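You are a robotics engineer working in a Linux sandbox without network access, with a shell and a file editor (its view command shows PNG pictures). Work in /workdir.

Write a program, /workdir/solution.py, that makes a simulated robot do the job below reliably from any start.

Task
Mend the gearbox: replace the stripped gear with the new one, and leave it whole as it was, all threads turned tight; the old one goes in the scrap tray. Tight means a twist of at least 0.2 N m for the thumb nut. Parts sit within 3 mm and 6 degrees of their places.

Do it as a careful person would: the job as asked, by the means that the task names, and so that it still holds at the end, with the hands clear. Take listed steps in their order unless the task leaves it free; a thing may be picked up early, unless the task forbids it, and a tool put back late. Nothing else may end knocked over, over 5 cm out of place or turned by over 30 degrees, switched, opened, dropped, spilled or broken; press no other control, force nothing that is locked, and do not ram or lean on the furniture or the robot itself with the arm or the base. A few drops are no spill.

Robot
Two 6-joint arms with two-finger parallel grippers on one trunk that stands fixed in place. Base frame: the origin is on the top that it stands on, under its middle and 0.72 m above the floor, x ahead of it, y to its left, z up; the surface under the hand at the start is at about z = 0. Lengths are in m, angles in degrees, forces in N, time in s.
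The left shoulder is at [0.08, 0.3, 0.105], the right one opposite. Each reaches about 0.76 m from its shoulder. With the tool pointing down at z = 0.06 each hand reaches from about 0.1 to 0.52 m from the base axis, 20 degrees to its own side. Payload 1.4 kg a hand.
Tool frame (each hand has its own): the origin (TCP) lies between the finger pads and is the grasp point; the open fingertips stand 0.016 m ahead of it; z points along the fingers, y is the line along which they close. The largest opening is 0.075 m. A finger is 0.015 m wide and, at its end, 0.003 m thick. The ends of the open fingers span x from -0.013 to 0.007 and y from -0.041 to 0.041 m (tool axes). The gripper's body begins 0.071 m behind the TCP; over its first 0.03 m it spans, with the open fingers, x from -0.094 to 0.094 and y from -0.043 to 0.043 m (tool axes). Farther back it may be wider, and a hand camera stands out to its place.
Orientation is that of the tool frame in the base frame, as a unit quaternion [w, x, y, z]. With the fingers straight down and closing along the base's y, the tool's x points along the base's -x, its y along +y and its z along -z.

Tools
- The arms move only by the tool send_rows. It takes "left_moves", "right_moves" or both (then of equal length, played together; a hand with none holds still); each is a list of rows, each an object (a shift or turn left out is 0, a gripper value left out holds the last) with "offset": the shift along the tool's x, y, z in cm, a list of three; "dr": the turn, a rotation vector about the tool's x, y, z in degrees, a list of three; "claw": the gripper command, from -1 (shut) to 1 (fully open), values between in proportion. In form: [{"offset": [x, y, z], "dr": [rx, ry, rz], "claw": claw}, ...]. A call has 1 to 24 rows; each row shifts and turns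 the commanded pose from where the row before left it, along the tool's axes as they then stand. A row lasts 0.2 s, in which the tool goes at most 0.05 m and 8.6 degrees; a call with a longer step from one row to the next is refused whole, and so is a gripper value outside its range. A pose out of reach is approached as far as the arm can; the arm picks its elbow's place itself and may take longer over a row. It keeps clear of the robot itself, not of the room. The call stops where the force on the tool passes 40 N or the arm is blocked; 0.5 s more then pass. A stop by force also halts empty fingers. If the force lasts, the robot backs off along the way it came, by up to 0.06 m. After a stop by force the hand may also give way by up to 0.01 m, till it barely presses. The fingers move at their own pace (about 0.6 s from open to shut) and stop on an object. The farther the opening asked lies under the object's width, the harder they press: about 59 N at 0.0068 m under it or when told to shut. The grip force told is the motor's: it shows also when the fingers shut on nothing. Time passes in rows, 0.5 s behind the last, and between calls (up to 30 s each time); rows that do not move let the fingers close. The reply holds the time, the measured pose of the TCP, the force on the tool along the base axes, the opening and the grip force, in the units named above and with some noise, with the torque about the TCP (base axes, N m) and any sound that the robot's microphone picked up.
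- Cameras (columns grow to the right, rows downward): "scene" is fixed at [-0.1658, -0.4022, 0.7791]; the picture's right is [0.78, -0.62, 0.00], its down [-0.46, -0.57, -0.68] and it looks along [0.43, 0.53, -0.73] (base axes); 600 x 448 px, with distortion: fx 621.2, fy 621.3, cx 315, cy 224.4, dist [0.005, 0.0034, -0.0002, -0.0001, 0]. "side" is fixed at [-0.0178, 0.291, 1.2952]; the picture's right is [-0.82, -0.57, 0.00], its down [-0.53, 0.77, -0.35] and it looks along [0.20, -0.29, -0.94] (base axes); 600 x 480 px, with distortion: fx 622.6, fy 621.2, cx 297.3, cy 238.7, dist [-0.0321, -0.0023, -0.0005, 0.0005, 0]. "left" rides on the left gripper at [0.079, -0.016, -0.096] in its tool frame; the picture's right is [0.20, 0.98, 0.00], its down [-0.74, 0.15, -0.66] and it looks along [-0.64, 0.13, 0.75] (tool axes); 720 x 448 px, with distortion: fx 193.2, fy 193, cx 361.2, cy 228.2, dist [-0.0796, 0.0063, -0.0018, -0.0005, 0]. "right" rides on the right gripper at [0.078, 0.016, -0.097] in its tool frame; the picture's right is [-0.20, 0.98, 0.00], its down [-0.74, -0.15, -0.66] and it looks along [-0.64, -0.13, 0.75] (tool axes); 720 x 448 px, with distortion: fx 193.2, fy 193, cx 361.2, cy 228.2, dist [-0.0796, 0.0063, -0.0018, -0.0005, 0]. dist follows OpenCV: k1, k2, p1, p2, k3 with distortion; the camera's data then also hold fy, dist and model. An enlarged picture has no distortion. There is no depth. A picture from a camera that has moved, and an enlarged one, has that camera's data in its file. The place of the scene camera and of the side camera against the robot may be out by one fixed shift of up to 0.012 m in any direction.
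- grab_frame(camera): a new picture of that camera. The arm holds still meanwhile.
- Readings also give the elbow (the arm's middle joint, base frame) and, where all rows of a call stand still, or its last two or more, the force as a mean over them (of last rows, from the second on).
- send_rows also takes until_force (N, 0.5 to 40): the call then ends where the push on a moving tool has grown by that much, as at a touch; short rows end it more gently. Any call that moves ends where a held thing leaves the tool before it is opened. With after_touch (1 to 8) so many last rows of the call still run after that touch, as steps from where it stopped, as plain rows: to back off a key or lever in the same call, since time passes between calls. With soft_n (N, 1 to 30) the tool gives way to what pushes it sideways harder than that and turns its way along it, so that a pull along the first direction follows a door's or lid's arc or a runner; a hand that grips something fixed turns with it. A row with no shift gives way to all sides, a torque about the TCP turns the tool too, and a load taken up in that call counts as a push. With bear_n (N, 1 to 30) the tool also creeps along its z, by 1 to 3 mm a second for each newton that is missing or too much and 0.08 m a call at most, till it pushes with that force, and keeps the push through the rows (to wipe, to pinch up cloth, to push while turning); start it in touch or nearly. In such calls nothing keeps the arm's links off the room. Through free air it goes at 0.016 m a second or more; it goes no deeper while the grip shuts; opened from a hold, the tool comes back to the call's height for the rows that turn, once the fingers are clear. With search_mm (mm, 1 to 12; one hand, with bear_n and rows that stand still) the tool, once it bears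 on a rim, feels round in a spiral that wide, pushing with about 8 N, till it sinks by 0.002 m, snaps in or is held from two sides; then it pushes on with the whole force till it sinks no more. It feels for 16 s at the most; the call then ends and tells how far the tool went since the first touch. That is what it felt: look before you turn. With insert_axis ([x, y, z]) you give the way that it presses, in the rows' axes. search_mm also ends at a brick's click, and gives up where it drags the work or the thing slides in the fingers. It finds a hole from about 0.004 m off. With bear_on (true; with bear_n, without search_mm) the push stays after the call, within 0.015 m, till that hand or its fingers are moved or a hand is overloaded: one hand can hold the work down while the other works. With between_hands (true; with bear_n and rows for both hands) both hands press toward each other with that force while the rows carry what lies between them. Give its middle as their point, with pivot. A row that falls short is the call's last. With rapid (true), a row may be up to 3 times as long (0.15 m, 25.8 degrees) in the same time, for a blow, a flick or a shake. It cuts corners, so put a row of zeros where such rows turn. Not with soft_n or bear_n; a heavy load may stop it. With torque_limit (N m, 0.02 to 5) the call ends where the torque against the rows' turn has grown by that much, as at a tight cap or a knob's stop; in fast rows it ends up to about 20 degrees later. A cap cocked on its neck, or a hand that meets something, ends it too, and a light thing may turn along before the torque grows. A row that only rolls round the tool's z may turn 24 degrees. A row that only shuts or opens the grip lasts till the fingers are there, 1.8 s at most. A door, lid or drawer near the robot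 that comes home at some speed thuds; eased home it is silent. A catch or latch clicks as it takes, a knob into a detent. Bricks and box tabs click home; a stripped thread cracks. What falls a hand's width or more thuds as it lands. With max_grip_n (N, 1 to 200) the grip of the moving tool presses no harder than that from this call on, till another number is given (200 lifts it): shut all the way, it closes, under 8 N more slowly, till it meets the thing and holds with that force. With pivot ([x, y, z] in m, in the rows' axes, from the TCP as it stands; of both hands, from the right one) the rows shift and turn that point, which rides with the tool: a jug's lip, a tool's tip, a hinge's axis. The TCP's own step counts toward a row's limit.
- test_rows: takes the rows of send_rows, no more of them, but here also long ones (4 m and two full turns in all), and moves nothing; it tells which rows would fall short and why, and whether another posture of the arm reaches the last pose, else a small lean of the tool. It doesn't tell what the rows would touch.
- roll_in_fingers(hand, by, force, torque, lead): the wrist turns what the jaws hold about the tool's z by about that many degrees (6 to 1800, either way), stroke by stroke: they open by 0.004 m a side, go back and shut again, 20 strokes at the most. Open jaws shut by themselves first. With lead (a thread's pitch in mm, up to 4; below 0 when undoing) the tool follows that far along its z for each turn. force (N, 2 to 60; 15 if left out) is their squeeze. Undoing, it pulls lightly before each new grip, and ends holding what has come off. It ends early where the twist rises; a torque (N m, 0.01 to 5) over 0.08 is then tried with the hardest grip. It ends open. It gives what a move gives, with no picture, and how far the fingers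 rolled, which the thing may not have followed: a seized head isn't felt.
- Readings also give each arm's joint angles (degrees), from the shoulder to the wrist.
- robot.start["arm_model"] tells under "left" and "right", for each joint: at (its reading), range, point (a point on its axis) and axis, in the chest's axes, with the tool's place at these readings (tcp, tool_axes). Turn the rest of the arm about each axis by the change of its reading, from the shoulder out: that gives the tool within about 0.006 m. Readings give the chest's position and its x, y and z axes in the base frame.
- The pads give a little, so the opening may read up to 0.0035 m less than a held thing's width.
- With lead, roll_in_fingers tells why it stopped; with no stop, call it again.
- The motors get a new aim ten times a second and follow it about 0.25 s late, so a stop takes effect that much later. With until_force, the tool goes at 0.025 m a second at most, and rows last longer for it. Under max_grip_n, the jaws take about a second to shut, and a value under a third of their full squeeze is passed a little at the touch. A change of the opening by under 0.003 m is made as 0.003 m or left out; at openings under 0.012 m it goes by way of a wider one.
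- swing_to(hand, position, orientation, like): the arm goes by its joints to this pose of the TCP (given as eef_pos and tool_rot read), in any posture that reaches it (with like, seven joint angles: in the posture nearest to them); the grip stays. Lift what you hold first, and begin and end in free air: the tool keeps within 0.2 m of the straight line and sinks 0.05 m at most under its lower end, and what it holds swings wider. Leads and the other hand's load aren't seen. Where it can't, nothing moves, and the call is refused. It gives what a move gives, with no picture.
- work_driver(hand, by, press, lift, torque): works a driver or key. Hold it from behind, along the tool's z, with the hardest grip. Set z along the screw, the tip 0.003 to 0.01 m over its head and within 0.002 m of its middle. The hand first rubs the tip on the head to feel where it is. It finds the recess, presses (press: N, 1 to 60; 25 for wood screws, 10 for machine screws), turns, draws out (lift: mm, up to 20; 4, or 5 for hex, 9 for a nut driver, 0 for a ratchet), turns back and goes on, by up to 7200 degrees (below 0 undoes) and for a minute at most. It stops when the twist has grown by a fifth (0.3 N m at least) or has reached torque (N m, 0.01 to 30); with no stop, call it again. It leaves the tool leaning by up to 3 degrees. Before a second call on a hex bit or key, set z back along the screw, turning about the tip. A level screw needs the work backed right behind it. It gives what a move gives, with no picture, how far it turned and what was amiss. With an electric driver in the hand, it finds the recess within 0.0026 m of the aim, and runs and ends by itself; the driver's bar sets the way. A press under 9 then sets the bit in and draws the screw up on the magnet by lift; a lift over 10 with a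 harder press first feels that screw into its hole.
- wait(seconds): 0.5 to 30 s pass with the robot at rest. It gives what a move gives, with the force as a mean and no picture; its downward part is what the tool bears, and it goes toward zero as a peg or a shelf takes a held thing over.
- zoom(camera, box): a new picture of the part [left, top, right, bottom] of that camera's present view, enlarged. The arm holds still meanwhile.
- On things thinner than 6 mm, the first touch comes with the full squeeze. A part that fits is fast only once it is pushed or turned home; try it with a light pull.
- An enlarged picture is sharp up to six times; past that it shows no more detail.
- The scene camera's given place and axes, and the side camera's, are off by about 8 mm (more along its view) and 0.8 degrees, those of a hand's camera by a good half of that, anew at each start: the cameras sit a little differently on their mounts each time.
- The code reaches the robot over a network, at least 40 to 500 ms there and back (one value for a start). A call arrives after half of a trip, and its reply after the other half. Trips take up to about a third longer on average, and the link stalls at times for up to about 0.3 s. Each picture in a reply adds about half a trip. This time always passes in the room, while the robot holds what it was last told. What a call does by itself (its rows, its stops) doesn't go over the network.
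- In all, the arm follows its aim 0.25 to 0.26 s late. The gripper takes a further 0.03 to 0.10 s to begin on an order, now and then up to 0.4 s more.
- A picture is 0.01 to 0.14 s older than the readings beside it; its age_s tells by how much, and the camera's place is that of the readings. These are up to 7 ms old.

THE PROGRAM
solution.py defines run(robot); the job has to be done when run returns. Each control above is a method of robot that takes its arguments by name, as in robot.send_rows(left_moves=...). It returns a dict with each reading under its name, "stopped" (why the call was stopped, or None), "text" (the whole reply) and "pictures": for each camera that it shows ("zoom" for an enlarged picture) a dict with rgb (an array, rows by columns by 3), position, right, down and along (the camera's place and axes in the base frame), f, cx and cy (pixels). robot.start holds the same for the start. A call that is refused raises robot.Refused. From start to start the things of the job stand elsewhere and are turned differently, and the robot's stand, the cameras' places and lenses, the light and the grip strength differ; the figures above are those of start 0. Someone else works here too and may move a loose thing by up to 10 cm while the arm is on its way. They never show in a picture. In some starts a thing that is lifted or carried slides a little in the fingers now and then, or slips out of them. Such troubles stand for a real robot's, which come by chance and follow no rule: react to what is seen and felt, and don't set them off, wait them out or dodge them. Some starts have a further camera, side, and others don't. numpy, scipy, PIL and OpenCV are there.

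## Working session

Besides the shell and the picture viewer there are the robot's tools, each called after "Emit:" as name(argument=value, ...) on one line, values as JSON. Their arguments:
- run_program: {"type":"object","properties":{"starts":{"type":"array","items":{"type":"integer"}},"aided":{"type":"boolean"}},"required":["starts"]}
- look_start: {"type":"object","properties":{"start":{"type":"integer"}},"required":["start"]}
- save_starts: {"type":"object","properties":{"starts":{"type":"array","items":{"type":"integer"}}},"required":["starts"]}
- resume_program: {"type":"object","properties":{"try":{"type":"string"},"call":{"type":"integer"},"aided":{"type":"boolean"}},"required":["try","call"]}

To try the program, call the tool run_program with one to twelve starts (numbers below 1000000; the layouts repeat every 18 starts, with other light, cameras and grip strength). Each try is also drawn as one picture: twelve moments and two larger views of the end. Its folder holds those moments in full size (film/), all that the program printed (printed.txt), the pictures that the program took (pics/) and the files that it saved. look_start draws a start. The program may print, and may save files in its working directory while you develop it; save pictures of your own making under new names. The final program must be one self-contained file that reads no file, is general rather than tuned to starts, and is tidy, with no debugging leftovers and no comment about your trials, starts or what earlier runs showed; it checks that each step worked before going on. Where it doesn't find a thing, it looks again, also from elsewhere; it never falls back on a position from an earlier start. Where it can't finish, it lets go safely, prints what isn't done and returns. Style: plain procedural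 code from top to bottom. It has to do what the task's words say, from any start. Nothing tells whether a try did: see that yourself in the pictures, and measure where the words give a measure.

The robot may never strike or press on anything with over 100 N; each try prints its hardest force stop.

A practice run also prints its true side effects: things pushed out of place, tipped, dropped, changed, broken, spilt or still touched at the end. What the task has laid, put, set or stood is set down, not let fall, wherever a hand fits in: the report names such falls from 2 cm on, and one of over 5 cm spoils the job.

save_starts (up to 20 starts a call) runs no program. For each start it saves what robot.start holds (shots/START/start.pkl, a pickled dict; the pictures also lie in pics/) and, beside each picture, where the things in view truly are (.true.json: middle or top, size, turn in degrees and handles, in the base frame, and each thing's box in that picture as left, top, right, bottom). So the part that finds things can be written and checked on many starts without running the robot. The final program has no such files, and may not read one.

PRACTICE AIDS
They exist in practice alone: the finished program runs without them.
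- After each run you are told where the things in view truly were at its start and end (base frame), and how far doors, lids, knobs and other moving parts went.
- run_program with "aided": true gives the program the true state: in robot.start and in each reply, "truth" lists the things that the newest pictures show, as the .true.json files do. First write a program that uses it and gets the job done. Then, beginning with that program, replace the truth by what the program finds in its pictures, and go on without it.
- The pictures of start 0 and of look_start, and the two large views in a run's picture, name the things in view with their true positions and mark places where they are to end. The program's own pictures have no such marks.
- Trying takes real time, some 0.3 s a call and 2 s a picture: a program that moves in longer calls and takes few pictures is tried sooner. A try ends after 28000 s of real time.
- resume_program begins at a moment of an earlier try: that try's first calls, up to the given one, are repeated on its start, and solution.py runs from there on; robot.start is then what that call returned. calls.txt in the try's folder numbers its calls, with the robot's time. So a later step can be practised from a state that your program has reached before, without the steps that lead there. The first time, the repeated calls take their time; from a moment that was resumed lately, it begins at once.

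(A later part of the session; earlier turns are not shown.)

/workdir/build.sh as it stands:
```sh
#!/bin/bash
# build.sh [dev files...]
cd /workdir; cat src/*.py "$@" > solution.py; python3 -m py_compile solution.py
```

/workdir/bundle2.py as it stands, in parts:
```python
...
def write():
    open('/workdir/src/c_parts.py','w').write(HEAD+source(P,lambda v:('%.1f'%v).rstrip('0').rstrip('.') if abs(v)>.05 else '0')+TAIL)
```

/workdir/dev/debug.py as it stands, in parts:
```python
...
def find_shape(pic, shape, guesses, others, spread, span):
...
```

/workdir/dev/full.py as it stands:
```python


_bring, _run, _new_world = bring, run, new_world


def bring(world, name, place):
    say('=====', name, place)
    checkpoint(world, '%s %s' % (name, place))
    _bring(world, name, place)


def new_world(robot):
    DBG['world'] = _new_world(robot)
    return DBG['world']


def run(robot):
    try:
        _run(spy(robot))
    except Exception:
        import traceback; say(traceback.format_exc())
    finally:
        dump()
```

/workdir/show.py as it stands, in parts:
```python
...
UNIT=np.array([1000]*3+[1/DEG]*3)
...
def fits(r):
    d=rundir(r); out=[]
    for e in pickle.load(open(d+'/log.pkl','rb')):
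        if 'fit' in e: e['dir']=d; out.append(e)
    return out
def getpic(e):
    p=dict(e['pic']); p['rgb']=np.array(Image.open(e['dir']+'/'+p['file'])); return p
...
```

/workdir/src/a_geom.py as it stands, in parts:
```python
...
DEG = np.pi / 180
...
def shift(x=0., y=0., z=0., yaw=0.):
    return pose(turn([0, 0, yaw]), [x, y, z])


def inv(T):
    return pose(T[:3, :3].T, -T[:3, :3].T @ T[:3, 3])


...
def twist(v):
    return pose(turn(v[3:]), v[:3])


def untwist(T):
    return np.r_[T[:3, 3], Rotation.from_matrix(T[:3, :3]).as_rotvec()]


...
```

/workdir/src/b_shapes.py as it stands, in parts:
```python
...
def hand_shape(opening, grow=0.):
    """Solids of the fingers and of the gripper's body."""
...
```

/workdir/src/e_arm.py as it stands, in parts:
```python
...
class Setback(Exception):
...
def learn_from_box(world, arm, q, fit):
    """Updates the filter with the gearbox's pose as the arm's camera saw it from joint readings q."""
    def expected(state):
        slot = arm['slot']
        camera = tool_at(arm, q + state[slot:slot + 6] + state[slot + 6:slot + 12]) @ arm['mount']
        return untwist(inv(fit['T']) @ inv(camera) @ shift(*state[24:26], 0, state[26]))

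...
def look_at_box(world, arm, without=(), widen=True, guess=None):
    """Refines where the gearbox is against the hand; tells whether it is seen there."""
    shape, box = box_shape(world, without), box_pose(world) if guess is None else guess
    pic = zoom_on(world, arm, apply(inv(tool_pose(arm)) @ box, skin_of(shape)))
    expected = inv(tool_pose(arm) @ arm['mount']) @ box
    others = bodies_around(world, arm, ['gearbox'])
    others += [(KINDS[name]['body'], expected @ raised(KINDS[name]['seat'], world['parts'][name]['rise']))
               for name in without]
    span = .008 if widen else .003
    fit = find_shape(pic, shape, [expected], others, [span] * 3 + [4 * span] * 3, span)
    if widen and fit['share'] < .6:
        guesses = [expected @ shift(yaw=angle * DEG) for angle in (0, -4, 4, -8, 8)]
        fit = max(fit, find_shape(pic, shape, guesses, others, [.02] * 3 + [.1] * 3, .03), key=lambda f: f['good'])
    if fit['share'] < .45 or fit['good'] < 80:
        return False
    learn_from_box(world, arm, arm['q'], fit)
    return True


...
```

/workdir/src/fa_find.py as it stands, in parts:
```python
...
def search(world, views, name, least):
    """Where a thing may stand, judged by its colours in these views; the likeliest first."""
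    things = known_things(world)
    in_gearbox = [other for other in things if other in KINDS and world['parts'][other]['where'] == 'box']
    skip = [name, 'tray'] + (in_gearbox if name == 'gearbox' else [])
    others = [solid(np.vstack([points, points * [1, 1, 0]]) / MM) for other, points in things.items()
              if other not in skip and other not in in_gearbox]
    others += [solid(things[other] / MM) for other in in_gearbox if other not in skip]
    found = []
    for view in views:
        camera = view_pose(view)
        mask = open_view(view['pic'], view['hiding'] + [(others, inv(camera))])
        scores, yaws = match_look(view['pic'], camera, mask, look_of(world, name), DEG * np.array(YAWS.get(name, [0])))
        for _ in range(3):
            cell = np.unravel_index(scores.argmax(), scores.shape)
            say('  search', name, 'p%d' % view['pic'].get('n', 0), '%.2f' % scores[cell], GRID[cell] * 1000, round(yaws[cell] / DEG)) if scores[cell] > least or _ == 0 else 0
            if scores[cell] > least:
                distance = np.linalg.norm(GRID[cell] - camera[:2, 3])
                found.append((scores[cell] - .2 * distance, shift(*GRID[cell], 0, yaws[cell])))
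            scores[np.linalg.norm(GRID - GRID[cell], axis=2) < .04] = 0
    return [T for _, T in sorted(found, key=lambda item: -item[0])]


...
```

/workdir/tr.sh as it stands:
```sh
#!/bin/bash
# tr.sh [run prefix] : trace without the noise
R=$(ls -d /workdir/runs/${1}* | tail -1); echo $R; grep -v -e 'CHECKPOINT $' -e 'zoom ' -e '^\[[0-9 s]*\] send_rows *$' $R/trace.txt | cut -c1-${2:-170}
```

Emit:
run_program(starts=[44])

```text
start 44: the program ran to its end; ended at 101 s after 52 calls; force stops 0; side effects: none; picture: runs/027_start44/film.png
truly, at the start (base frame, m): gearbox base middle [0.362, 0.04, 0.038], turned -134.0 degrees; output gear middle [0.32, -0.003, 0.054], turned -134.0 degrees; spacer middle [0.379, 0.057, 0.019], turned -134.0 degrees; gear middle [0.188, -0.177, 0.016], turned -138.0 degrees; blue gear middle [0.379, 0.057, 0.04], turned -134.0 degrees; pillar middle [0.44, 0.12, 0.035], turned -134.0 degrees; pillar middle [0.284, -0.041, 0.035], turned -134.0 degrees; gearbox cover middle [0.362, 0.04, 0.063], turned -134.0 degrees; shaft collar middle [0.32, -0.003, 0.068], turned -134.0 degrees; thumb nut middle [0.44, 0.12, 0.07], turned -134.0 degrees; thumb nut middle [0.284, -0.041, 0.07], turned -134.0 degrees; winch motor middle [0.409, 0.088, 0.082], turned -134.0 degrees; spool middle [0.32, -0.003, 0.088], turned -134.0 degrees; stripped gear middle [0.35, 0.027, 0.03], turned -134.0 degrees; scrap tray top [0.249, 0.306, 0.004], turned 4.0 degrees; scrap tray middle [0.249, 0.306, 0.015], turned 4.0 degrees
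truly, at the end (base frame, m): gearbox base middle [0.362, 0.04, 0.038], turned -134.0 degrees; output gear middle [0.32, -0.003, 0.054], turned -134.0 degrees; spacer middle [0.379, 0.057, 0.019], turned -134.0 degrees; gear middle [0.188, -0.177, 0.016], turned -138.0 degrees; blue gear middle [0.379, 0.057, 0.04], turned -134.0 degrees; pillar middle [0.44, 0.12, 0.035], turned -134.0 degrees; pillar middle [0.284, -0.041, 0.035], turned -134.0 degrees; gearbox cover middle [0.362, 0.04, 0.063], turned -134.0 degrees; shaft collar middle [0.32, -0.003, 0.068], turned -134.0 degrees; thumb nut middle [0.44, 0.12, 0.07], turned -134.0 degrees; thumb nut middle [0.284, -0.041, 0.07], turned -134.0 degrees; winch motor middle [0.409, 0.088, 0.082], turned -134.0 degrees; spool middle [0.32, -0.003, 0.088], turned -134.0 degrees; stripped gear middle [0.35, 0.027, 0.03], turned -134.0 degrees; scrap tray top [0.249, 0.306, 0.004], turned 4.0 degrees; scrap tray middle [0.249, 0.306, 0.015], turned 4.0 degrees
The gearbox is mended, and the stripped gear lies in the scrap tray.
```

```bash
cd /workdir; cat runs/027*/printed.txt | head; ./tr.sh 027 | grep -v -e 'search .* 0\.[1-4]' | tail -70 | cut -c1-130
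```

```text
The gearbox is mended, and the stripped gear lies in the scrap tray.
[29 40s]   fit look_at_box p29 share 0.40 good 455 [ -8.45 -10.03   3.84  -0.37  -3.4   -3.15]
[30 40s]   fit look_at_box p30 share 0.16 good 196 [ 4.79 -1.31  4.64 -2.81 -0.13 -0.06]
[30 40s]   fit look_at_box p30 share 0.18 good 216 [  3.74  -5.73   4.38   0.42  -2.52 -11.03]
[32 48s]   search gearbox p32 0.67 [392.  16.] 235
[33 48s]   fit look_at_box p33 share 0.42 good 493 [-3.48 -7.26  1.57 -1.36 -0.39 -0.02]
[33 48s]   fit look_at_box p33 share 0.42 good 498 [-3.53 -7.4   1.35 -1.64 -0.29  0.11]
[34 48s]   fit look_at_box p34 share 0.22 good 149 [ 3.3   0.9  -0.03 -1.24 -1.32  0.81]
[34 48s]   fit look_at_box p34 share 0.23 good 113 [ 4.4  -7.81 24.99 -1.37 -1.35  3.91]
[36 58s]   search gearbox p36 0.65 [368.  24.] 235
[36 58s]   search gearbox p36 0.50 [308. -96.] 65
[37 58s]   fit look_at_box p37 share 0.38 good 479 [-4.19  0.95  1.47 -0.29 -1.35 -1.25]
[37 58s]   fit look_at_box p37 share 0.72 good 858 [-2.75 -7.76 12.69  2.25 -3.8  -3.56]
[38 63s] travel 86.96160028356961 [200. 400. 180.]
[41 71s]   search gearbox p41 0.55 [360.  56.] 225
[41 71s]   search gearbox p41 0.54 [444. 152.] 50
[41 71s]   search gearbox p41 0.53 [404. 100.] 45
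[42 71s]   fit look_at_box p42 share 0.75 good 686 [ 8.47 -2.09  8.05 -3.67  1.08  0.19]
[45 75s]   fit look_at_box p45 share 0.64 good 733 [-2.4   0.06  0.9  -0.24  0.41 -0.01]
[48 79s]   fit look_at_box p48 share 0.66 good 767 [ 0.87 -1.1  -0.01 -0.04 -0.05  0.01]
[48 79s]   search leaflet p14 0.69 [568.   0.] -65
[48 79s]   search leaflet p14 0.67 [540.  56.] -74
[48 79s]   search leaflet p14 0.66 [504. 128.] -92
[48 79s]   search leaflet p16 0.50 [408. 192.] -134
[48 79s]   search leaflet p18 0.62 [512. 128.] -95
[48 79s]   search leaflet p21 0.63 [496.  84.] -92
[48 79s]   search leaflet p23 0.67 [624. 428.] -137
[48 79s]   search leaflet p23 0.62 [508. 100.] -83
[48 79s]   search leaflet p23 0.61 [656. 452.] -140
[48 79s]   search leaflet p25 0.52 [ 676. -404.] -92
[48 79s]   search leaflet p28 0.74 [504. 120.] -89
[48 79s]   search leaflet p28 0.68 [512.  76.] -83
[48 79s]   search leaflet p28 0.65 [496. 232.] -140
[48 79s]   search leaflet p32 0.69 [520. 116.] -89
[48 79s]   search leaflet p32 0.69 [520.  76.] -83
[48 79s]   search leaflet p32 0.61 [568.  84.] -104
[48 79s]   search leaflet p36 0.72 [556.   4.] -71
[48 79s]   search leaflet p36 0.72 [536.  44.] -77
[48 79s]   search leaflet p36 0.70 [516.  88.] -89
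[48 79s]   search leaflet p41 0.70 [500. 104.] -86
[48 79s]   search leaflet p41 0.60 [496. 144.] -89
[48 79s]   search leaflet p44 0.75 [504. 120.] -86
[48 79s]   search leaflet p44 0.69 [536.  96.] -101
[48 79s]   search leaflet p44 0.68 [528. 160.] -101
[48 79s]   search leaflet p47 0.82 [504. 120.] -89
[48 79s]   search leaflet p47 0.67 [516. 160.] -98
[48 79s]   search leaflet p47 0.67 [504.  56.] -83
[48 79s]   search tray p14 0.93 [244. 316.] 6
[48 79s]   search tray p14 0.72 [284. 320.] 6
[48 79s]   search tray p16 0.96 [244. 304.] 6
[48 79s]   search tray p16 0.76 [284. 308.] 6
[48 79s]   search tray p16 0.73 [204. 300.] 6
[48 79s]   search tray p18 0.95 [248. 312.] 6
[48 79s]   search tray p18 0.74 [288. 316.] 6
[48 79s]   search tray p23 0.77 [232. 292.] 6
[48 79s]   search tray p25 0.65 [216. 260.] 96
[48 79s]   search tray p28 0.52 [236. 292.] 6
[48 79s]   search tray p32 0.76 [268. 296.] 6
[48 79s]   search tray p41 0.72 [236. 280.] 0
[48 79s]   search tray p44 0.66 [240. 288.] 6
[48 79s]   search tray p47 0.64 [276. 324.] 60
[48 79s]   search new gear p16 0.91 [ 192. -172.] 0
[48 79s]   search new gear p18 0.89 [ 192. -152.] 0
[48 79s]   search new gear p21 0.64 [ 180. -188.] 0
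[48 79s]   search new gear p23 1.02 [ 184. -180.] 0
[48 79s]   search new gear p25 0.97 [ 184. -184.] 0
[48 79s]   search new gear p28 0.92 [ 188. -184.] 0
[48 79s]   search new gear p36 0.92 [ 184. -176.] 0
[48 79s]   search new gear p47 0.81 [ 188. -180.] 0
[49 96s] travel 91.00000000000001 [200. 400. 180.]
[51 97s] travel 83.49323102350482 [ 200. -400.  180.]
```

```bash
cd /workdir; python3 show.py 027 29 33 37 42
```

```text
(no output)
```

View /workdir/v/m.png

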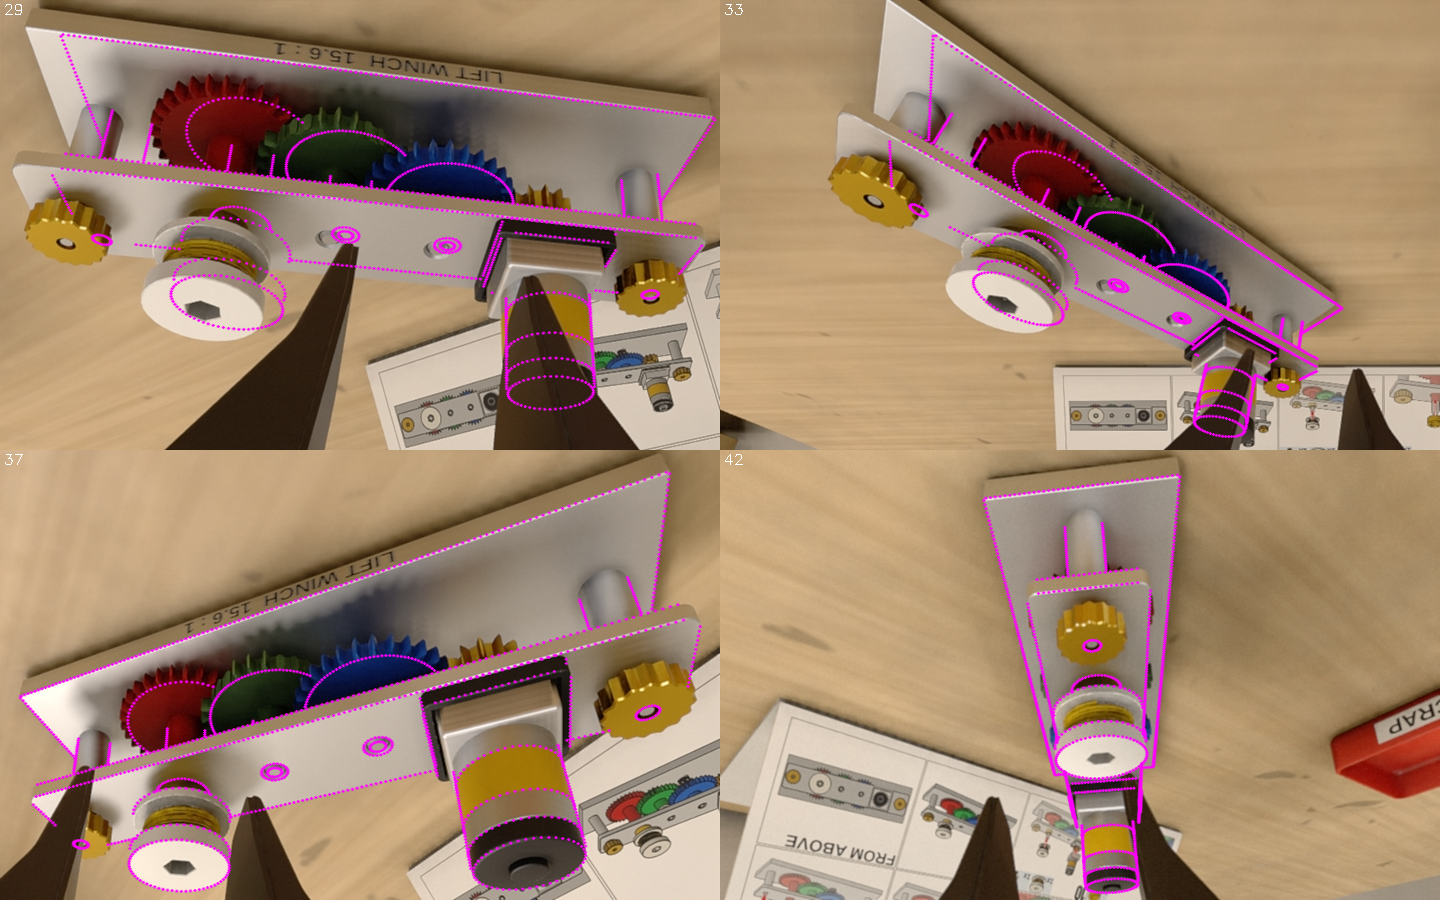

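```bash
cd /workdir; cat > t2.py <<'E'
exec(open('/workdir/show.py').read().split("if __name__")[0])
import time
F=fits('027'); rng=np.random.default_rng(0)
def wide(pic,shape,expected,others,mode):
    if mode==0: G=[expected@shift(yaw=a*DEG) for a in (0,-4,4,-8,8)]
    if mode==1: G=[shift(*expected[:3,3]*k)@expected@shift(yaw=a*DEG) for k in (0,-.05,.05) for a in (0,-5,5)]
    if mode==2: G=[shift(*expected[:3,3]*k)@expected@shift(yaw=a*DEG) for k,a in ((0,0),(-.04,-3),(.04,3),(-.04,3),(.04,-3),(-.08,0),(.08,0),(0,-7),(0,7))]
    return find_shape(pic,shape,G,others,[.02]*3+[.1]*3,.03)
for n in (29,33,37,42):
    e=[e for e in F if e['pic']['n']==n][0]; pic=getpic(e); a=[a for a in e['arms'].values()][0 if n<40 else 1]
    others=[(hand_shape(a['opening'],1.2),inv(a['mount']))]
    t0=time.time(); R=[wide(pic,e['shape'],e['guess'],others,m) for m in (1,2)]
    best=max(R,key=lambda f:f['good']); print(n,[round(f['share'],2) for f in R],untwist(inv(e['guess'])@best['T'])*UNIT,'%.1f'%(time.time()-t0))
    for m in (0,1,2):
        rng=np.random.default_rng(n); out=[]
        for k in range(5):
            T=best['T']; T=shift(*T[:3,3]*rng.normal()*.045)@T@twist(np.r_[rng.normal(size=2)*.005,0,rng.normal(size=3)*[3,3,3.5]*np.array(DEG)])
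            out.append(round(wide(pic,e['shape'],T,others,m)['share'],2))
        print('   ',m,out)
E
OMP_NUM_THREADS=1 python3 t2.py
```

```text
29 [np.float64(0.67), np.float64(0.67)] [ -3.03 -19.67  16.5    3.69  -4.44  -4.08] 8.2
    0 [np.float64(0.68), np.float64(0.67), np.float64(0.68), np.float64(0.42), np.float64(0.67)]
    1 [np.float64(0.67), np.float64(0.67), np.float64(0.67), np.float64(0.37), np.float64(0.37)]
    2 [np.float64(0.67), np.float64(0.67), np.float64(0.67), np.float64(0.42), np.float64(0.38)]
33 [np.float64(0.61), np.float64(0.68)] [  9.17 -18.22  18.98   4.99  -4.14  -3.9 ] 6.0
    0 [np.float64(0.68), np.float64(0.68), np.float64(0.68), np.float64(0.68), np.float64(0.68)]
    1 [np.float64(0.68), np.float64(0.68), np.float64(0.68), np.float64(0.68), np.float64(0.36)]
    2 [np.float64(0.68), np.float64(0.68), np.float64(0.68), np.float64(0.68), np.float64(0.32)]
37 [np.float64(0.72), np.float64(0.71)] [-2.75 -7.76 12.68  2.25 -3.8  -3.56] 6.9
    0 [np.float64(0.71), np.float64(0.38), np.float64(0.71), np.float64(0.71), np.float64(0.71)]
    1 [np.float64(0.72), np.float64(0.37), np.float64(0.71), np.float64(0.71), np.float64(0.71)]
    2 [np.float64(0.71), np.float64(0.31), np.float64(0.71), np.float64(0.71), np.float64(0.71)]
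42 [np.float64(0.75), np.float64(0.75)] [ 8.48 -2.09  8.06 -3.67  1.08  0.19] 6.0
    0 [np.float64(0.43), np.float64(0.75), np.float64(0.75), np.float64(0.75), np.float64(0.75)]
    1 [np.float64(0.46), np.float64(0.75), np.float64(0.75), np.float64(0.75), np.float64(0.75)]
    2 [np.float64(0.75), np.float64(0.75), np.float64(0.75), np.float64(0.75), np.float64(0.75)]
```

```bash
cd /workdir; python3 - <<'E'
s=open('/workdir/src/e_arm.py').read()
a=s.index("    if widen and fit['share'] < .6:"); b=s.index("    learn_from_box(world, arm, arm['q'], fit)")
s=s[:a]+"""    trusted = fit['share'] > .45 and guess is None
    for attempt in range(3 * widen):
        if fit['share'] > .62:
            break
        around = fit['T'] if attempt else expected
        guesses = [shift(*around[:3, 3] * farther) @ around @ shift(yaw=angle * DEG)
                   for farther, angle in ((0, -6), (0, 6), (-.04, 0), (.04, 0), (-.08, 0), (.08, 0))]
        other = find_shape(pic, shape, guesses, others, [.02] * 3 + [.1] * 3, .03)
        if other['good'] > 1.05 * fit['good']:
            fit, trusted = other, False
        elif attempt or trusted:
            break
    if not (trusted or fit['share'] > .53) or fit['good'] < 80:
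        return False
"""+s[b:]
open('/workdir/src/e_arm.py','w').write(s)
s=open('/workdir/t2.py').read()
s=s[:s.index("def wide")]+'''
def wide(pic,shape,expected,others):
    fit=find_shape(pic,shape,[expected],others,[.008]*3+[.032]*3,.008)
    for attempt in range(3):
        if fit['share']>.62: break
        around = fit['T'] if attempt else expected
        guesses = [shift(*around[:3, 3] * farther) @ around @ shift(yaw=angle * DEG)
                   for farther, angle in ((0, -6), (0, 6), (-.04, 0), (.04, 0), (-.08, 0), (.08, 0))]
        other = find_shape(pic, shape, guesses, others, [.02] * 3 + [.1] * 3, .03)
        if other['good'] > 1.05 * fit['good']: fit=other
        elif attempt: break
    return fit
for n in (29,33,37,42):
    e=[e for e in F if e['pic']['n']==n][0]; pic=getpic(e); a=[a for a in e['arms'].values()][0 if n<40 else 1]
    others=[(hand_shape(a['opening'],1.2),inv(a['mount']))]
    best=wide(pic,e['shape'],e['guess'],others); rng=np.random.default_rng(n); out=[]
    for k in range(8):
        T=best['T']; T=shift(*T[:3,3]*rng.normal()*.045)@T@twist(np.r_[rng.normal(size=2)*.005,0,rng.normal(size=3)*[3,3,3.5]*np.array(DEG)])
        out.append('%.2f'%wide(pic,e['shape'],T,others)['share'])
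    print(n,'%.2f'%best['share'],*out)
'''
open('/workdir/t2.py','w').write(s)
s=open('/workdir/src/fa_find.py').read()
s=s.replace(" if scores[cell] > least or _ == 0 else 0"," if scores[cell] > least and _ == 0 or len(views) == 1 and _ == 0 else 0")
open('/workdir/src/fa_find.py','w').write(s)
E
OMP_NUM_THREADS=1 python3 t2.py; ./build.sh dev/debug.py dev/full.py
```

```text
29 0.67 0.67 0.67 0.67 0.67 0.67 0.67 0.67 0.68
33 0.68 0.68 0.68 0.68 0.67 0.68 0.68 0.68 0.68
37 0.71 0.71 0.31 0.71 0.71 0.71 0.71 0.71 0.66
42 0.75 0.75 0.75 0.75 0.75 0.75 0.75 0.66 0.75
```

Emit:
run_program(starts=[57,68,69])

```text
start 57: the program ran to its end; ended at 1634 s after 953 calls; force stops 0; side effects: none; picture: runs/028_start57/film.png
truly, at the start (base frame, m): gearbox base middle [0.248, -0.05, 0.038], turned -108.0 degrees; output gear middle [0.229, -0.108, 0.054], turned -108.0 degrees; gear middle [0.331, -0.246, 0.016], turned 177.0 degrees; blue gear middle [0.256, -0.027, 0.04], turned -108.0 degrees; pillar middle [0.284, 0.056, 0.035], turned -108.0 degrees; pillar middle [0.213, -0.157, 0.035], turned -108.0 degrees; gearbox cover middle [0.248, -0.05, 0.063], turned -108.0 degrees; thumb nut middle [0.284, 0.056, 0.07], turned -108.0 degrees; thumb nut middle [0.213, -0.157, 0.07], turned -108.0 degrees; winch motor middle [0.27, 0.013, 0.082], turned -108.0 degrees; spool middle [0.229, -0.108, 0.088], turned -108.0 degrees; stripped gear middle [0.243, -0.067, 0.03], turned -108.0 degrees; scrap tray top [0.324, 0.26, 0.004], turned -87.0 degrees; scrap tray middle [0.324, 0.26, 0.015], turned -87.0 degrees; leaflet middle [0.574, -0.05, 0.133], turned -86.0 degrees
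truly, at the end (base frame, m): gearbox base middle [0.249, -0.05, 0.038], turned -109.0 degrees; output gear middle [0.229, -0.107, 0.054], turned -109.0 degrees; gear middle [0.243, -0.067, 0.03], turned 70.0 degrees; blue gear middle [0.256, -0.027, 0.04], turned -109.0 degrees; pillar middle [0.212, -0.156, 0.035], turned -109.0 degrees; gearbox cover middle [0.248, -0.05, 0.063], turned -109.0 degrees; thumb nut middle [0.285, 0.055, 0.07], turned 77.0 degrees; thumb nut middle [0.212, -0.156, 0.07], turned -102.0 degrees; winch motor middle [0.271, 0.013, 0.082], turned -109.0 degrees; spool middle [0.229, -0.107, 0.088], turned -110.0 degrees; stripped gear middle [0.325, 0.262, 0.02], turned 115.0 degrees; scrap tray top [0.324, 0.26, 0.004], turned -87.0 degrees; scrap tray middle [0.324, 0.26, 0.015], turned -87.0 degrees
The gearbox is mended, and the stripped gear lies in the scrap tray.

start 68: the program ran to its end; ended at 1105 s after 749 calls; force stops 0; side effects: none; picture: runs/028_start68/film.png
truly, at the start (base frame, m): gearbox base middle [0.375, -0.167, 0.038], turned -104.0 degrees; output gear middle [0.36, -0.226, 0.054], turned -104.0 degrees; gear middle [0.233, -0.08, 0.016], turned 77.0 degrees; blue gear middle [0.381, -0.143, 0.04], turned -104.0 degrees; pillar middle [0.402, -0.059, 0.035], turned -104.0 degrees; pillar middle [0.347, -0.276, 0.035], turned -104.0 degrees; gearbox cover middle [0.375, -0.167, 0.063], turned -104.0 degrees; thumb nut middle [0.402, -0.059, 0.07], turned -104.0 degrees; thumb nut middle [0.347, -0.276, 0.07], turned -104.0 degrees; winch motor middle [0.391, -0.102, 0.082], turned -104.0 degrees; spool middle [0.36, -0.226, 0.088], turned -104.0 degrees; stripped gear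 middle [0.37, -0.184, 0.03], turned -104.0 degrees; scrap tray top [0.324, 0.26, 0.004], turned -87.0 degrees; scrap tray middle [0.324, 0.26, 0.015], turned -87.0 degrees; leaflet middle [0.599, -0.03, 0.133], turned -93.0 degrees
truly, at the end (base frame, m): gearbox base middle [0.372, -0.166, 0.038], turned -103.0 degrees; output gear middle [0.358, -0.225, 0.054], turned -99.0 degrees; spacer middle [0.378, -0.143, 0.019], turned -103.0 degrees; gear middle [0.368, -0.184, 0.03], turned -29.0 degrees; blue gear middle [0.378, -0.142, 0.04], turned -104.0 degrees; spacer middle [0.368, -0.184, 0.05], turned -101.0 degrees; pillar middle [0.398, -0.057, 0.035], turned -103.0 degrees; pillar middle [0.346, -0.275, 0.035], turned -103.0 degrees; gearbox cover middle [0.114, -0.186, 0.007], turned -88.0 degrees; shaft collar middle [0.276, -0.143, 0.005], turned 3.0 degrees; thumb nut middle [0.31, -0.029, 0.007], turned -7.0 degrees; thumb nut middle [0.373, -0.361, 0.007], turned 80.0 degrees; winch motor middle [0.26, -0.381, 0.048], turned 3.0 degrees; spool middle [0.256, -0.204, 0.013], turned -27.0 degrees; stripped gear middle [0.327, 0.259, 0.02], turned 94.0 degrees; scrap tray top [0.324, 0.26, 0.004], turned -87.0 degrees
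Stopped: the fingers have not closed on the cover. Not done: cover to the box, nut by the motor to the box, nut by the spool to the box, collar to the box, motor to the box, spool to the box.

start 69: the program ran to its end; ended at 1532 s after 1149 calls; force stops 0; side effects: none; picture: runs/028_start69/film.png
truly, at the start (base frame, m): gearbox base middle [0.303, 0.208, 0.038], turned -50.0 degrees; output gear middle [0.342, 0.162, 0.054], turned -50.0 degrees; gear middle [0.297, -0.03, 0.016], turned 21.0 degrees; blue gear middle [0.287, 0.227, 0.04], turned -50.0 degrees; pillar middle [0.23, 0.293, 0.035], turned -50.0 degrees; pillar middle [0.375, 0.123, 0.035], turned -50.0 degrees; gearbox cover middle [0.303, 0.208, 0.063], turned -50.0 degrees; thumb nut middle [0.23, 0.293, 0.07], turned -50.0 degrees; thumb nut middle [0.375, 0.123, 0.07], turned -50.0 degrees; winch motor middle [0.259, 0.259, 0.082], turned -50.0 degrees; spool middle [0.342, 0.162, 0.088], turned -50.0 degrees; stripped gear middle [0.314, 0.195, 0.03], turned -50.0 degrees; scrap tray top [0.274, 0.56, 0.004], turned -87.0 degrees; leaflet middle [0.556, 0.152, 0.133], turned -94.0 degrees; scrap tray middle [0.274, 0.56, 0.015], turned -87.0 degrees
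truly, at the end (base frame, m): gearbox base middle [0.303, 0.21, 0.038], turned -49.0 degrees; output gear middle [0.342, 0.164, 0.054], turned -48.0 degrees; spacer middle [0.287, 0.229, 0.019], turned -49.0 degrees; gear middle [0.315, 0.197, 0.03], turned 32.0 degrees; blue gear middle [0.287, 0.229, 0.04], turned -38.0 degrees; spacer middle [0.315, 0.196, 0.05], turned -49.0 degrees; pillar middle [0.23, 0.294, 0.035], turned -49.0 degrees; pillar middle [0.376, 0.124, 0.035], turned -49.0 degrees; gearbox cover middle [0.303, 0.21, 0.063], turned -49.0 degrees; shaft collar middle [0.342, 0.164, 0.068], turned -49.0 degrees; thumb nut middle [0.23, 0.295, 0.07], turned -153.0 degrees; thumb nut middle [0.376, 0.125, 0.07], turned 0.0 degrees; winch motor middle [0.26, 0.261, 0.082], turned -49.0 degrees; spool middle [0.342, 0.164, 0.088], turned -49.0 degrees; stripped gear middle [0.274, 0.562, 0.02], turned 51.0 degrees; scrap tray top [0.274, 0.56, 0.004], turned -87.0 degrees
The gearbox is mended, and the stripped gear lies in the scrap tray.
```

```bash
cd /workdir; cat > st.sh <<'E'
#!/bin/bash
# st.sh run : one block per start with the notable events
for d in /workdir/runs/${1}*; do echo "## $(basename $d) last: $(grep '=====' $d/trace.txt | tail -1)"; grep -B${2:-0} -e SETBACK -e REFUSED -e Error -e 'left the tool' -e thud -e crack $d/trace.txt | cut -c1-150 | head -${3:-8}; done
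E
chmod +x st.sh; ./st.sh 028
```

```text
## 028_start57 last: [903 1544s] ===== spool box
## 028_start68 last: [523 868s] ===== cover box
[390 678s] SETBACK something is under the stripped gear
--
[528 877s] SETBACK the cover is not where it was
--
[551 901s] SETBACK the fingers have not closed on the cover
--
[574 924s] SETBACK the fingers have not closed on the cover
--
## 028_start69 last: [1108 1478s] ===== spool box
```

```bash
cd /workdir; mkdir -p old/v3; cp src/*.py old/v3
grep -A22 '===== cover table' runs/028_start68/trace.txt | cut -c1-140; grep -A12 'down 0.007' runs/028_start68/trace.txt | grep cover | head -3 | cut -c1-140;  grep -A32 '===== cover box' runs/028_start68/trace.txt | cut -c1-140; grep -B8 'something is under' runs/028_start68/trace.txt | cut -c1-140
```

```text
[310 561s] ===== cover table
[310 561s] CHECKPOINT cover table
[310 561s] PARK cover right 7.5401373546929875 [ 132. -100.] 0.0
[311 565s] travel 15.376261053467912 [ 368.82 -177.39  131.  ]
[314 576s]   fit look_at_box p314 share 0.81 good 656 [ 0.98  1.24 -0.02 -0.12  0.14  0.33]
[314 576s] reach cover 0.028 [ -3.09   2.36 -31.86  -0.35  -0.34   0.13]
[316 577s]   fit look_at_box p316 share 0.81 good 627 [ 0.48  0.71  0.42  0.05  0.04 -0.24]
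[316 577s] reach cover 0.028 [-0.91  1.74  2.21 -0.71 -0.08 -0.48]
[318 579s]   fit look_at_box p318 share 0.82 good 595 [ 0.77  0.71 -0.5   0.01 -0.2  -0.1 ]
[318 579s] reach cover 0 [-0.73  0.34 -2.19 -0.01 -0.4  -0.44]
[321 584s] lifted 46.5 14.445778826869427 [-2.5 -1.  -5.5] 0.0477
[322 585s] lifted 14.445778826869427 -5.182195317927324 [-1.6 -2.4 -4.6] 0.0477
[323 585s]   fit look_in_hand:cover p323 share 0.81 good 327 [ 0.06  0.02  0.63 -0.84 -0.44 -0.09]
[324 586s] travel 17.728915569845963 [ 131.79 -101.09  134.57]
[326 590s]   fit look_in_hand:cover p326 share 0.85 good 342 [-0.17  0.19 -0.45  0.    0.25  0.09]
[328 593s] down 0.003 3.5214719445587526 [-1.4  3.   8.8]
[332 596s]   fit look_at_part:cover p332 share 0.84 good 369 [ 0.32 -0.52  0.1  -0.48  0.35  0.04]
[332 596s] ===== spacer table
[332 596s] CHECKPOINT spacer table
[332 596s] PARK spacer right 5.27414368756426 [ 216. -160.] 0.0
[333 598s] travel 15.449999993317808 [ 365.66 -196.29  131.  ]
[335 603s]   fit look_at_box p335 share 0.79 good 966 [ 1.18 -1.44 -0.74 -0.49 -0.25 -0.28]
[335 603s] reach spacer 0.022 [ -0.82   0.41 -47.12  -0.29  -0.32  -0.2 ]
[310 561s] ===== cover table
[310 561s] CHECKPOINT cover table
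[310 561s] PARK cover right 7.5401373546929875 [ 132. -100.] 0.0
[523 868s] ===== cover box
[523 868s] CHECKPOINT cover box
[523 868s] MOVE cover box right 4.239299929911723 0.0
[524 870s] travel 15.880686928043016 [131.51 -98.19 131.47]
[526 875s]   fit look_at_part:cover p526 share 0.88 good 430 [-2.43  1.49 -0.3  -0.14  1.06  0.6 ]
[526 875s] reach cover 0.028 [  2.54   2.09 -83.94   0.12  -0.18   0.8 ]
[528 877s]   fit look_at_part:cover p528 share 0.41 good 165 [ -2.52 -20.84  -3.16  -0.46  -1.18  -1.25]
[528 877s] SETBACK the cover is not where it was
[532 882s] travel 13.798089201910779 [139.78 -77.95 190.  ]
[534 885s]   search cover p534 0.75 [ 112. -176.] 92
[535 885s]   fit look_at_part:cover p535 share 0.62 good 205 [-1.1   1.15  2.18 -0.57 -0.06 -2.49]
[535 885s] MOVE cover box right 10.806482188840125 11.999999999999986
[536 887s] travel 16.1221708085519 [ 110.92 -173.66  160.08]
[538 888s]   fit look_at_part:cover p538 share 0.62 good 330 [-0.66  1.05 -2.03 -0.55  1.94  0.23]
[538 888s] reach cover 0.028 [  23.06   -1.65 -112.83    1.46   -5.81    0.4 ]
[540 891s]   fit look_at_part:cover p540 share 0.55 good 255 [ 0.24  1.26  1.35  0.19  0.55 -0.08]
[540 891s] reach cover 0.028 [-0.39  0.43  0.93 -0.17 -0.05 -0.54]
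[541 893s] send_rows  right hand out of reach, approached as far as the arm can: row 1 (row 1: the arm would meet the robot's body; short by
[542 893s]   fit look_at_part:cover p542 share 0.54 good 252 [-0.08 -0.41 -0.03  0.57  0.69 -0.1 ]
[542 893s] reach cover 0 [  5.28   0.52 -24.03  -0.16  -0.01  -0.63]
[544 894s]   fit look_at_part:cover p544 share 0.54 good 249 [ 0.79  0.   -0.47  0.26  0.82  0.04]
[544 894s] reach cover 0 [  6.75   0.67 -23.35  -0.24   0.37  -0.63]
[546 895s]   fit look_at_part:cover p546 share 0.55 good 254 [-0.11 -0.05  0.15  0.42  0.83 -0.01]
[546 895s] reach cover 0 [  6.68   0.72 -23.21  -0.24   0.38  -0.64]
[548 897s]   fit look_at_part:cover p548 share 0.54 good 251 [ 0.54 -0.02 -0.23  0.2   0.9  -0.01]
[548 897s] reach cover 0 [  7.36   0.76 -23.23  -0.24   0.42  -0.65]
[550 900s] grip 0.0
[551 901s] SETBACK the fingers have not closed on the cover
[555 906s] travel 22.948672661407148 [ 122.74 -142.08  190.  ]
[557 908s]   search cover p557 0.86 [ 112. -180.] 92
[558 908s]   fit look_at_part:cover p558 share 0.64 good 393 [ 1.69  1.45 -1.07 -2.33  1.69 -2.99]
[558 908s] MOVE cover box right 13.58207402242811 11.999999999999986
[559 910s] travel 30.25498301636187 [ 110.55 -174.89  158.98]
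[388 675s]   fit look_in_hand:stripped gear p388 share 0.57 good 86 [ 0.03  0.01  0.05  0.06 -0.02  0.  ]
[388 675s]   fit look_in_hand:stripped gear p388 share 0.57 good 86 [ 0.03  0.01  0.05  0.06 -0.02  0.  ]
[388 675s]   fit look_in_hand:stripped gear p388 share 0.57 good 87 [ 2.66 -4.62  0.35 -6.88 -3.96 -0.01]
[388 675s]   fit look_in_hand:stripped gear p388 share 0.27 good 42 [-1.53  0.86  0.51  1.12  1.36 -0.  ]
[388 675s]   fit look_in_hand:stripped gear p388 share 0.57 good 86 [ 0.02  0.02  4.05  0.06 -0.02  0.  ]
[388 675s]   fit look_in_hand:stripped gear p388 share 0.32 good 48 [ 0.95 -1.63  2.01 -4.41 -2.18 -0.01]
[388 675s]   fit look_in_hand:stripped gear p388 share 0.29 good 45 [-1.78  1.99  2.9   1.92  2.29 -0.  ]
[390 678s] down 0.003 76.84273274226419 [-0.7  2.1  0.7]
[390 678s] SETBACK something is under the stripped gear
```

```bash
cd /workdir && ls && wc -l src/*.py
```

```text
X3.pkl
__pycache__
an.py
an2.py
build.sh
bundle.py
bundle2.py
bundleE.pkl
dev
draw.py
exp_base.py
fing.pkl
fing.py
kin.py
kp.py
lay.py
model0.py
model_p.json
model_t.txt
mont.py
old
pics
plansim.py
plot.py
runs
rz.py
shots
show.py
solution.py
src
st.sh
start0
sv.py
t1.py
t2.py
tab.py
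tr.sh
v
vis.py
  130 src/a_geom.py
   82 src/b_shapes.py
   94 src/c_parts.py
  149 src/d_vision.py
  103 src/da_colour.py
  430 src/e_arm.py
  227 src/f_plan.py
  153 src/fa_find.py
  186 src/g_work.py
  192 src/h_fit.py
  130 src/j_main.py
 1876 total
```

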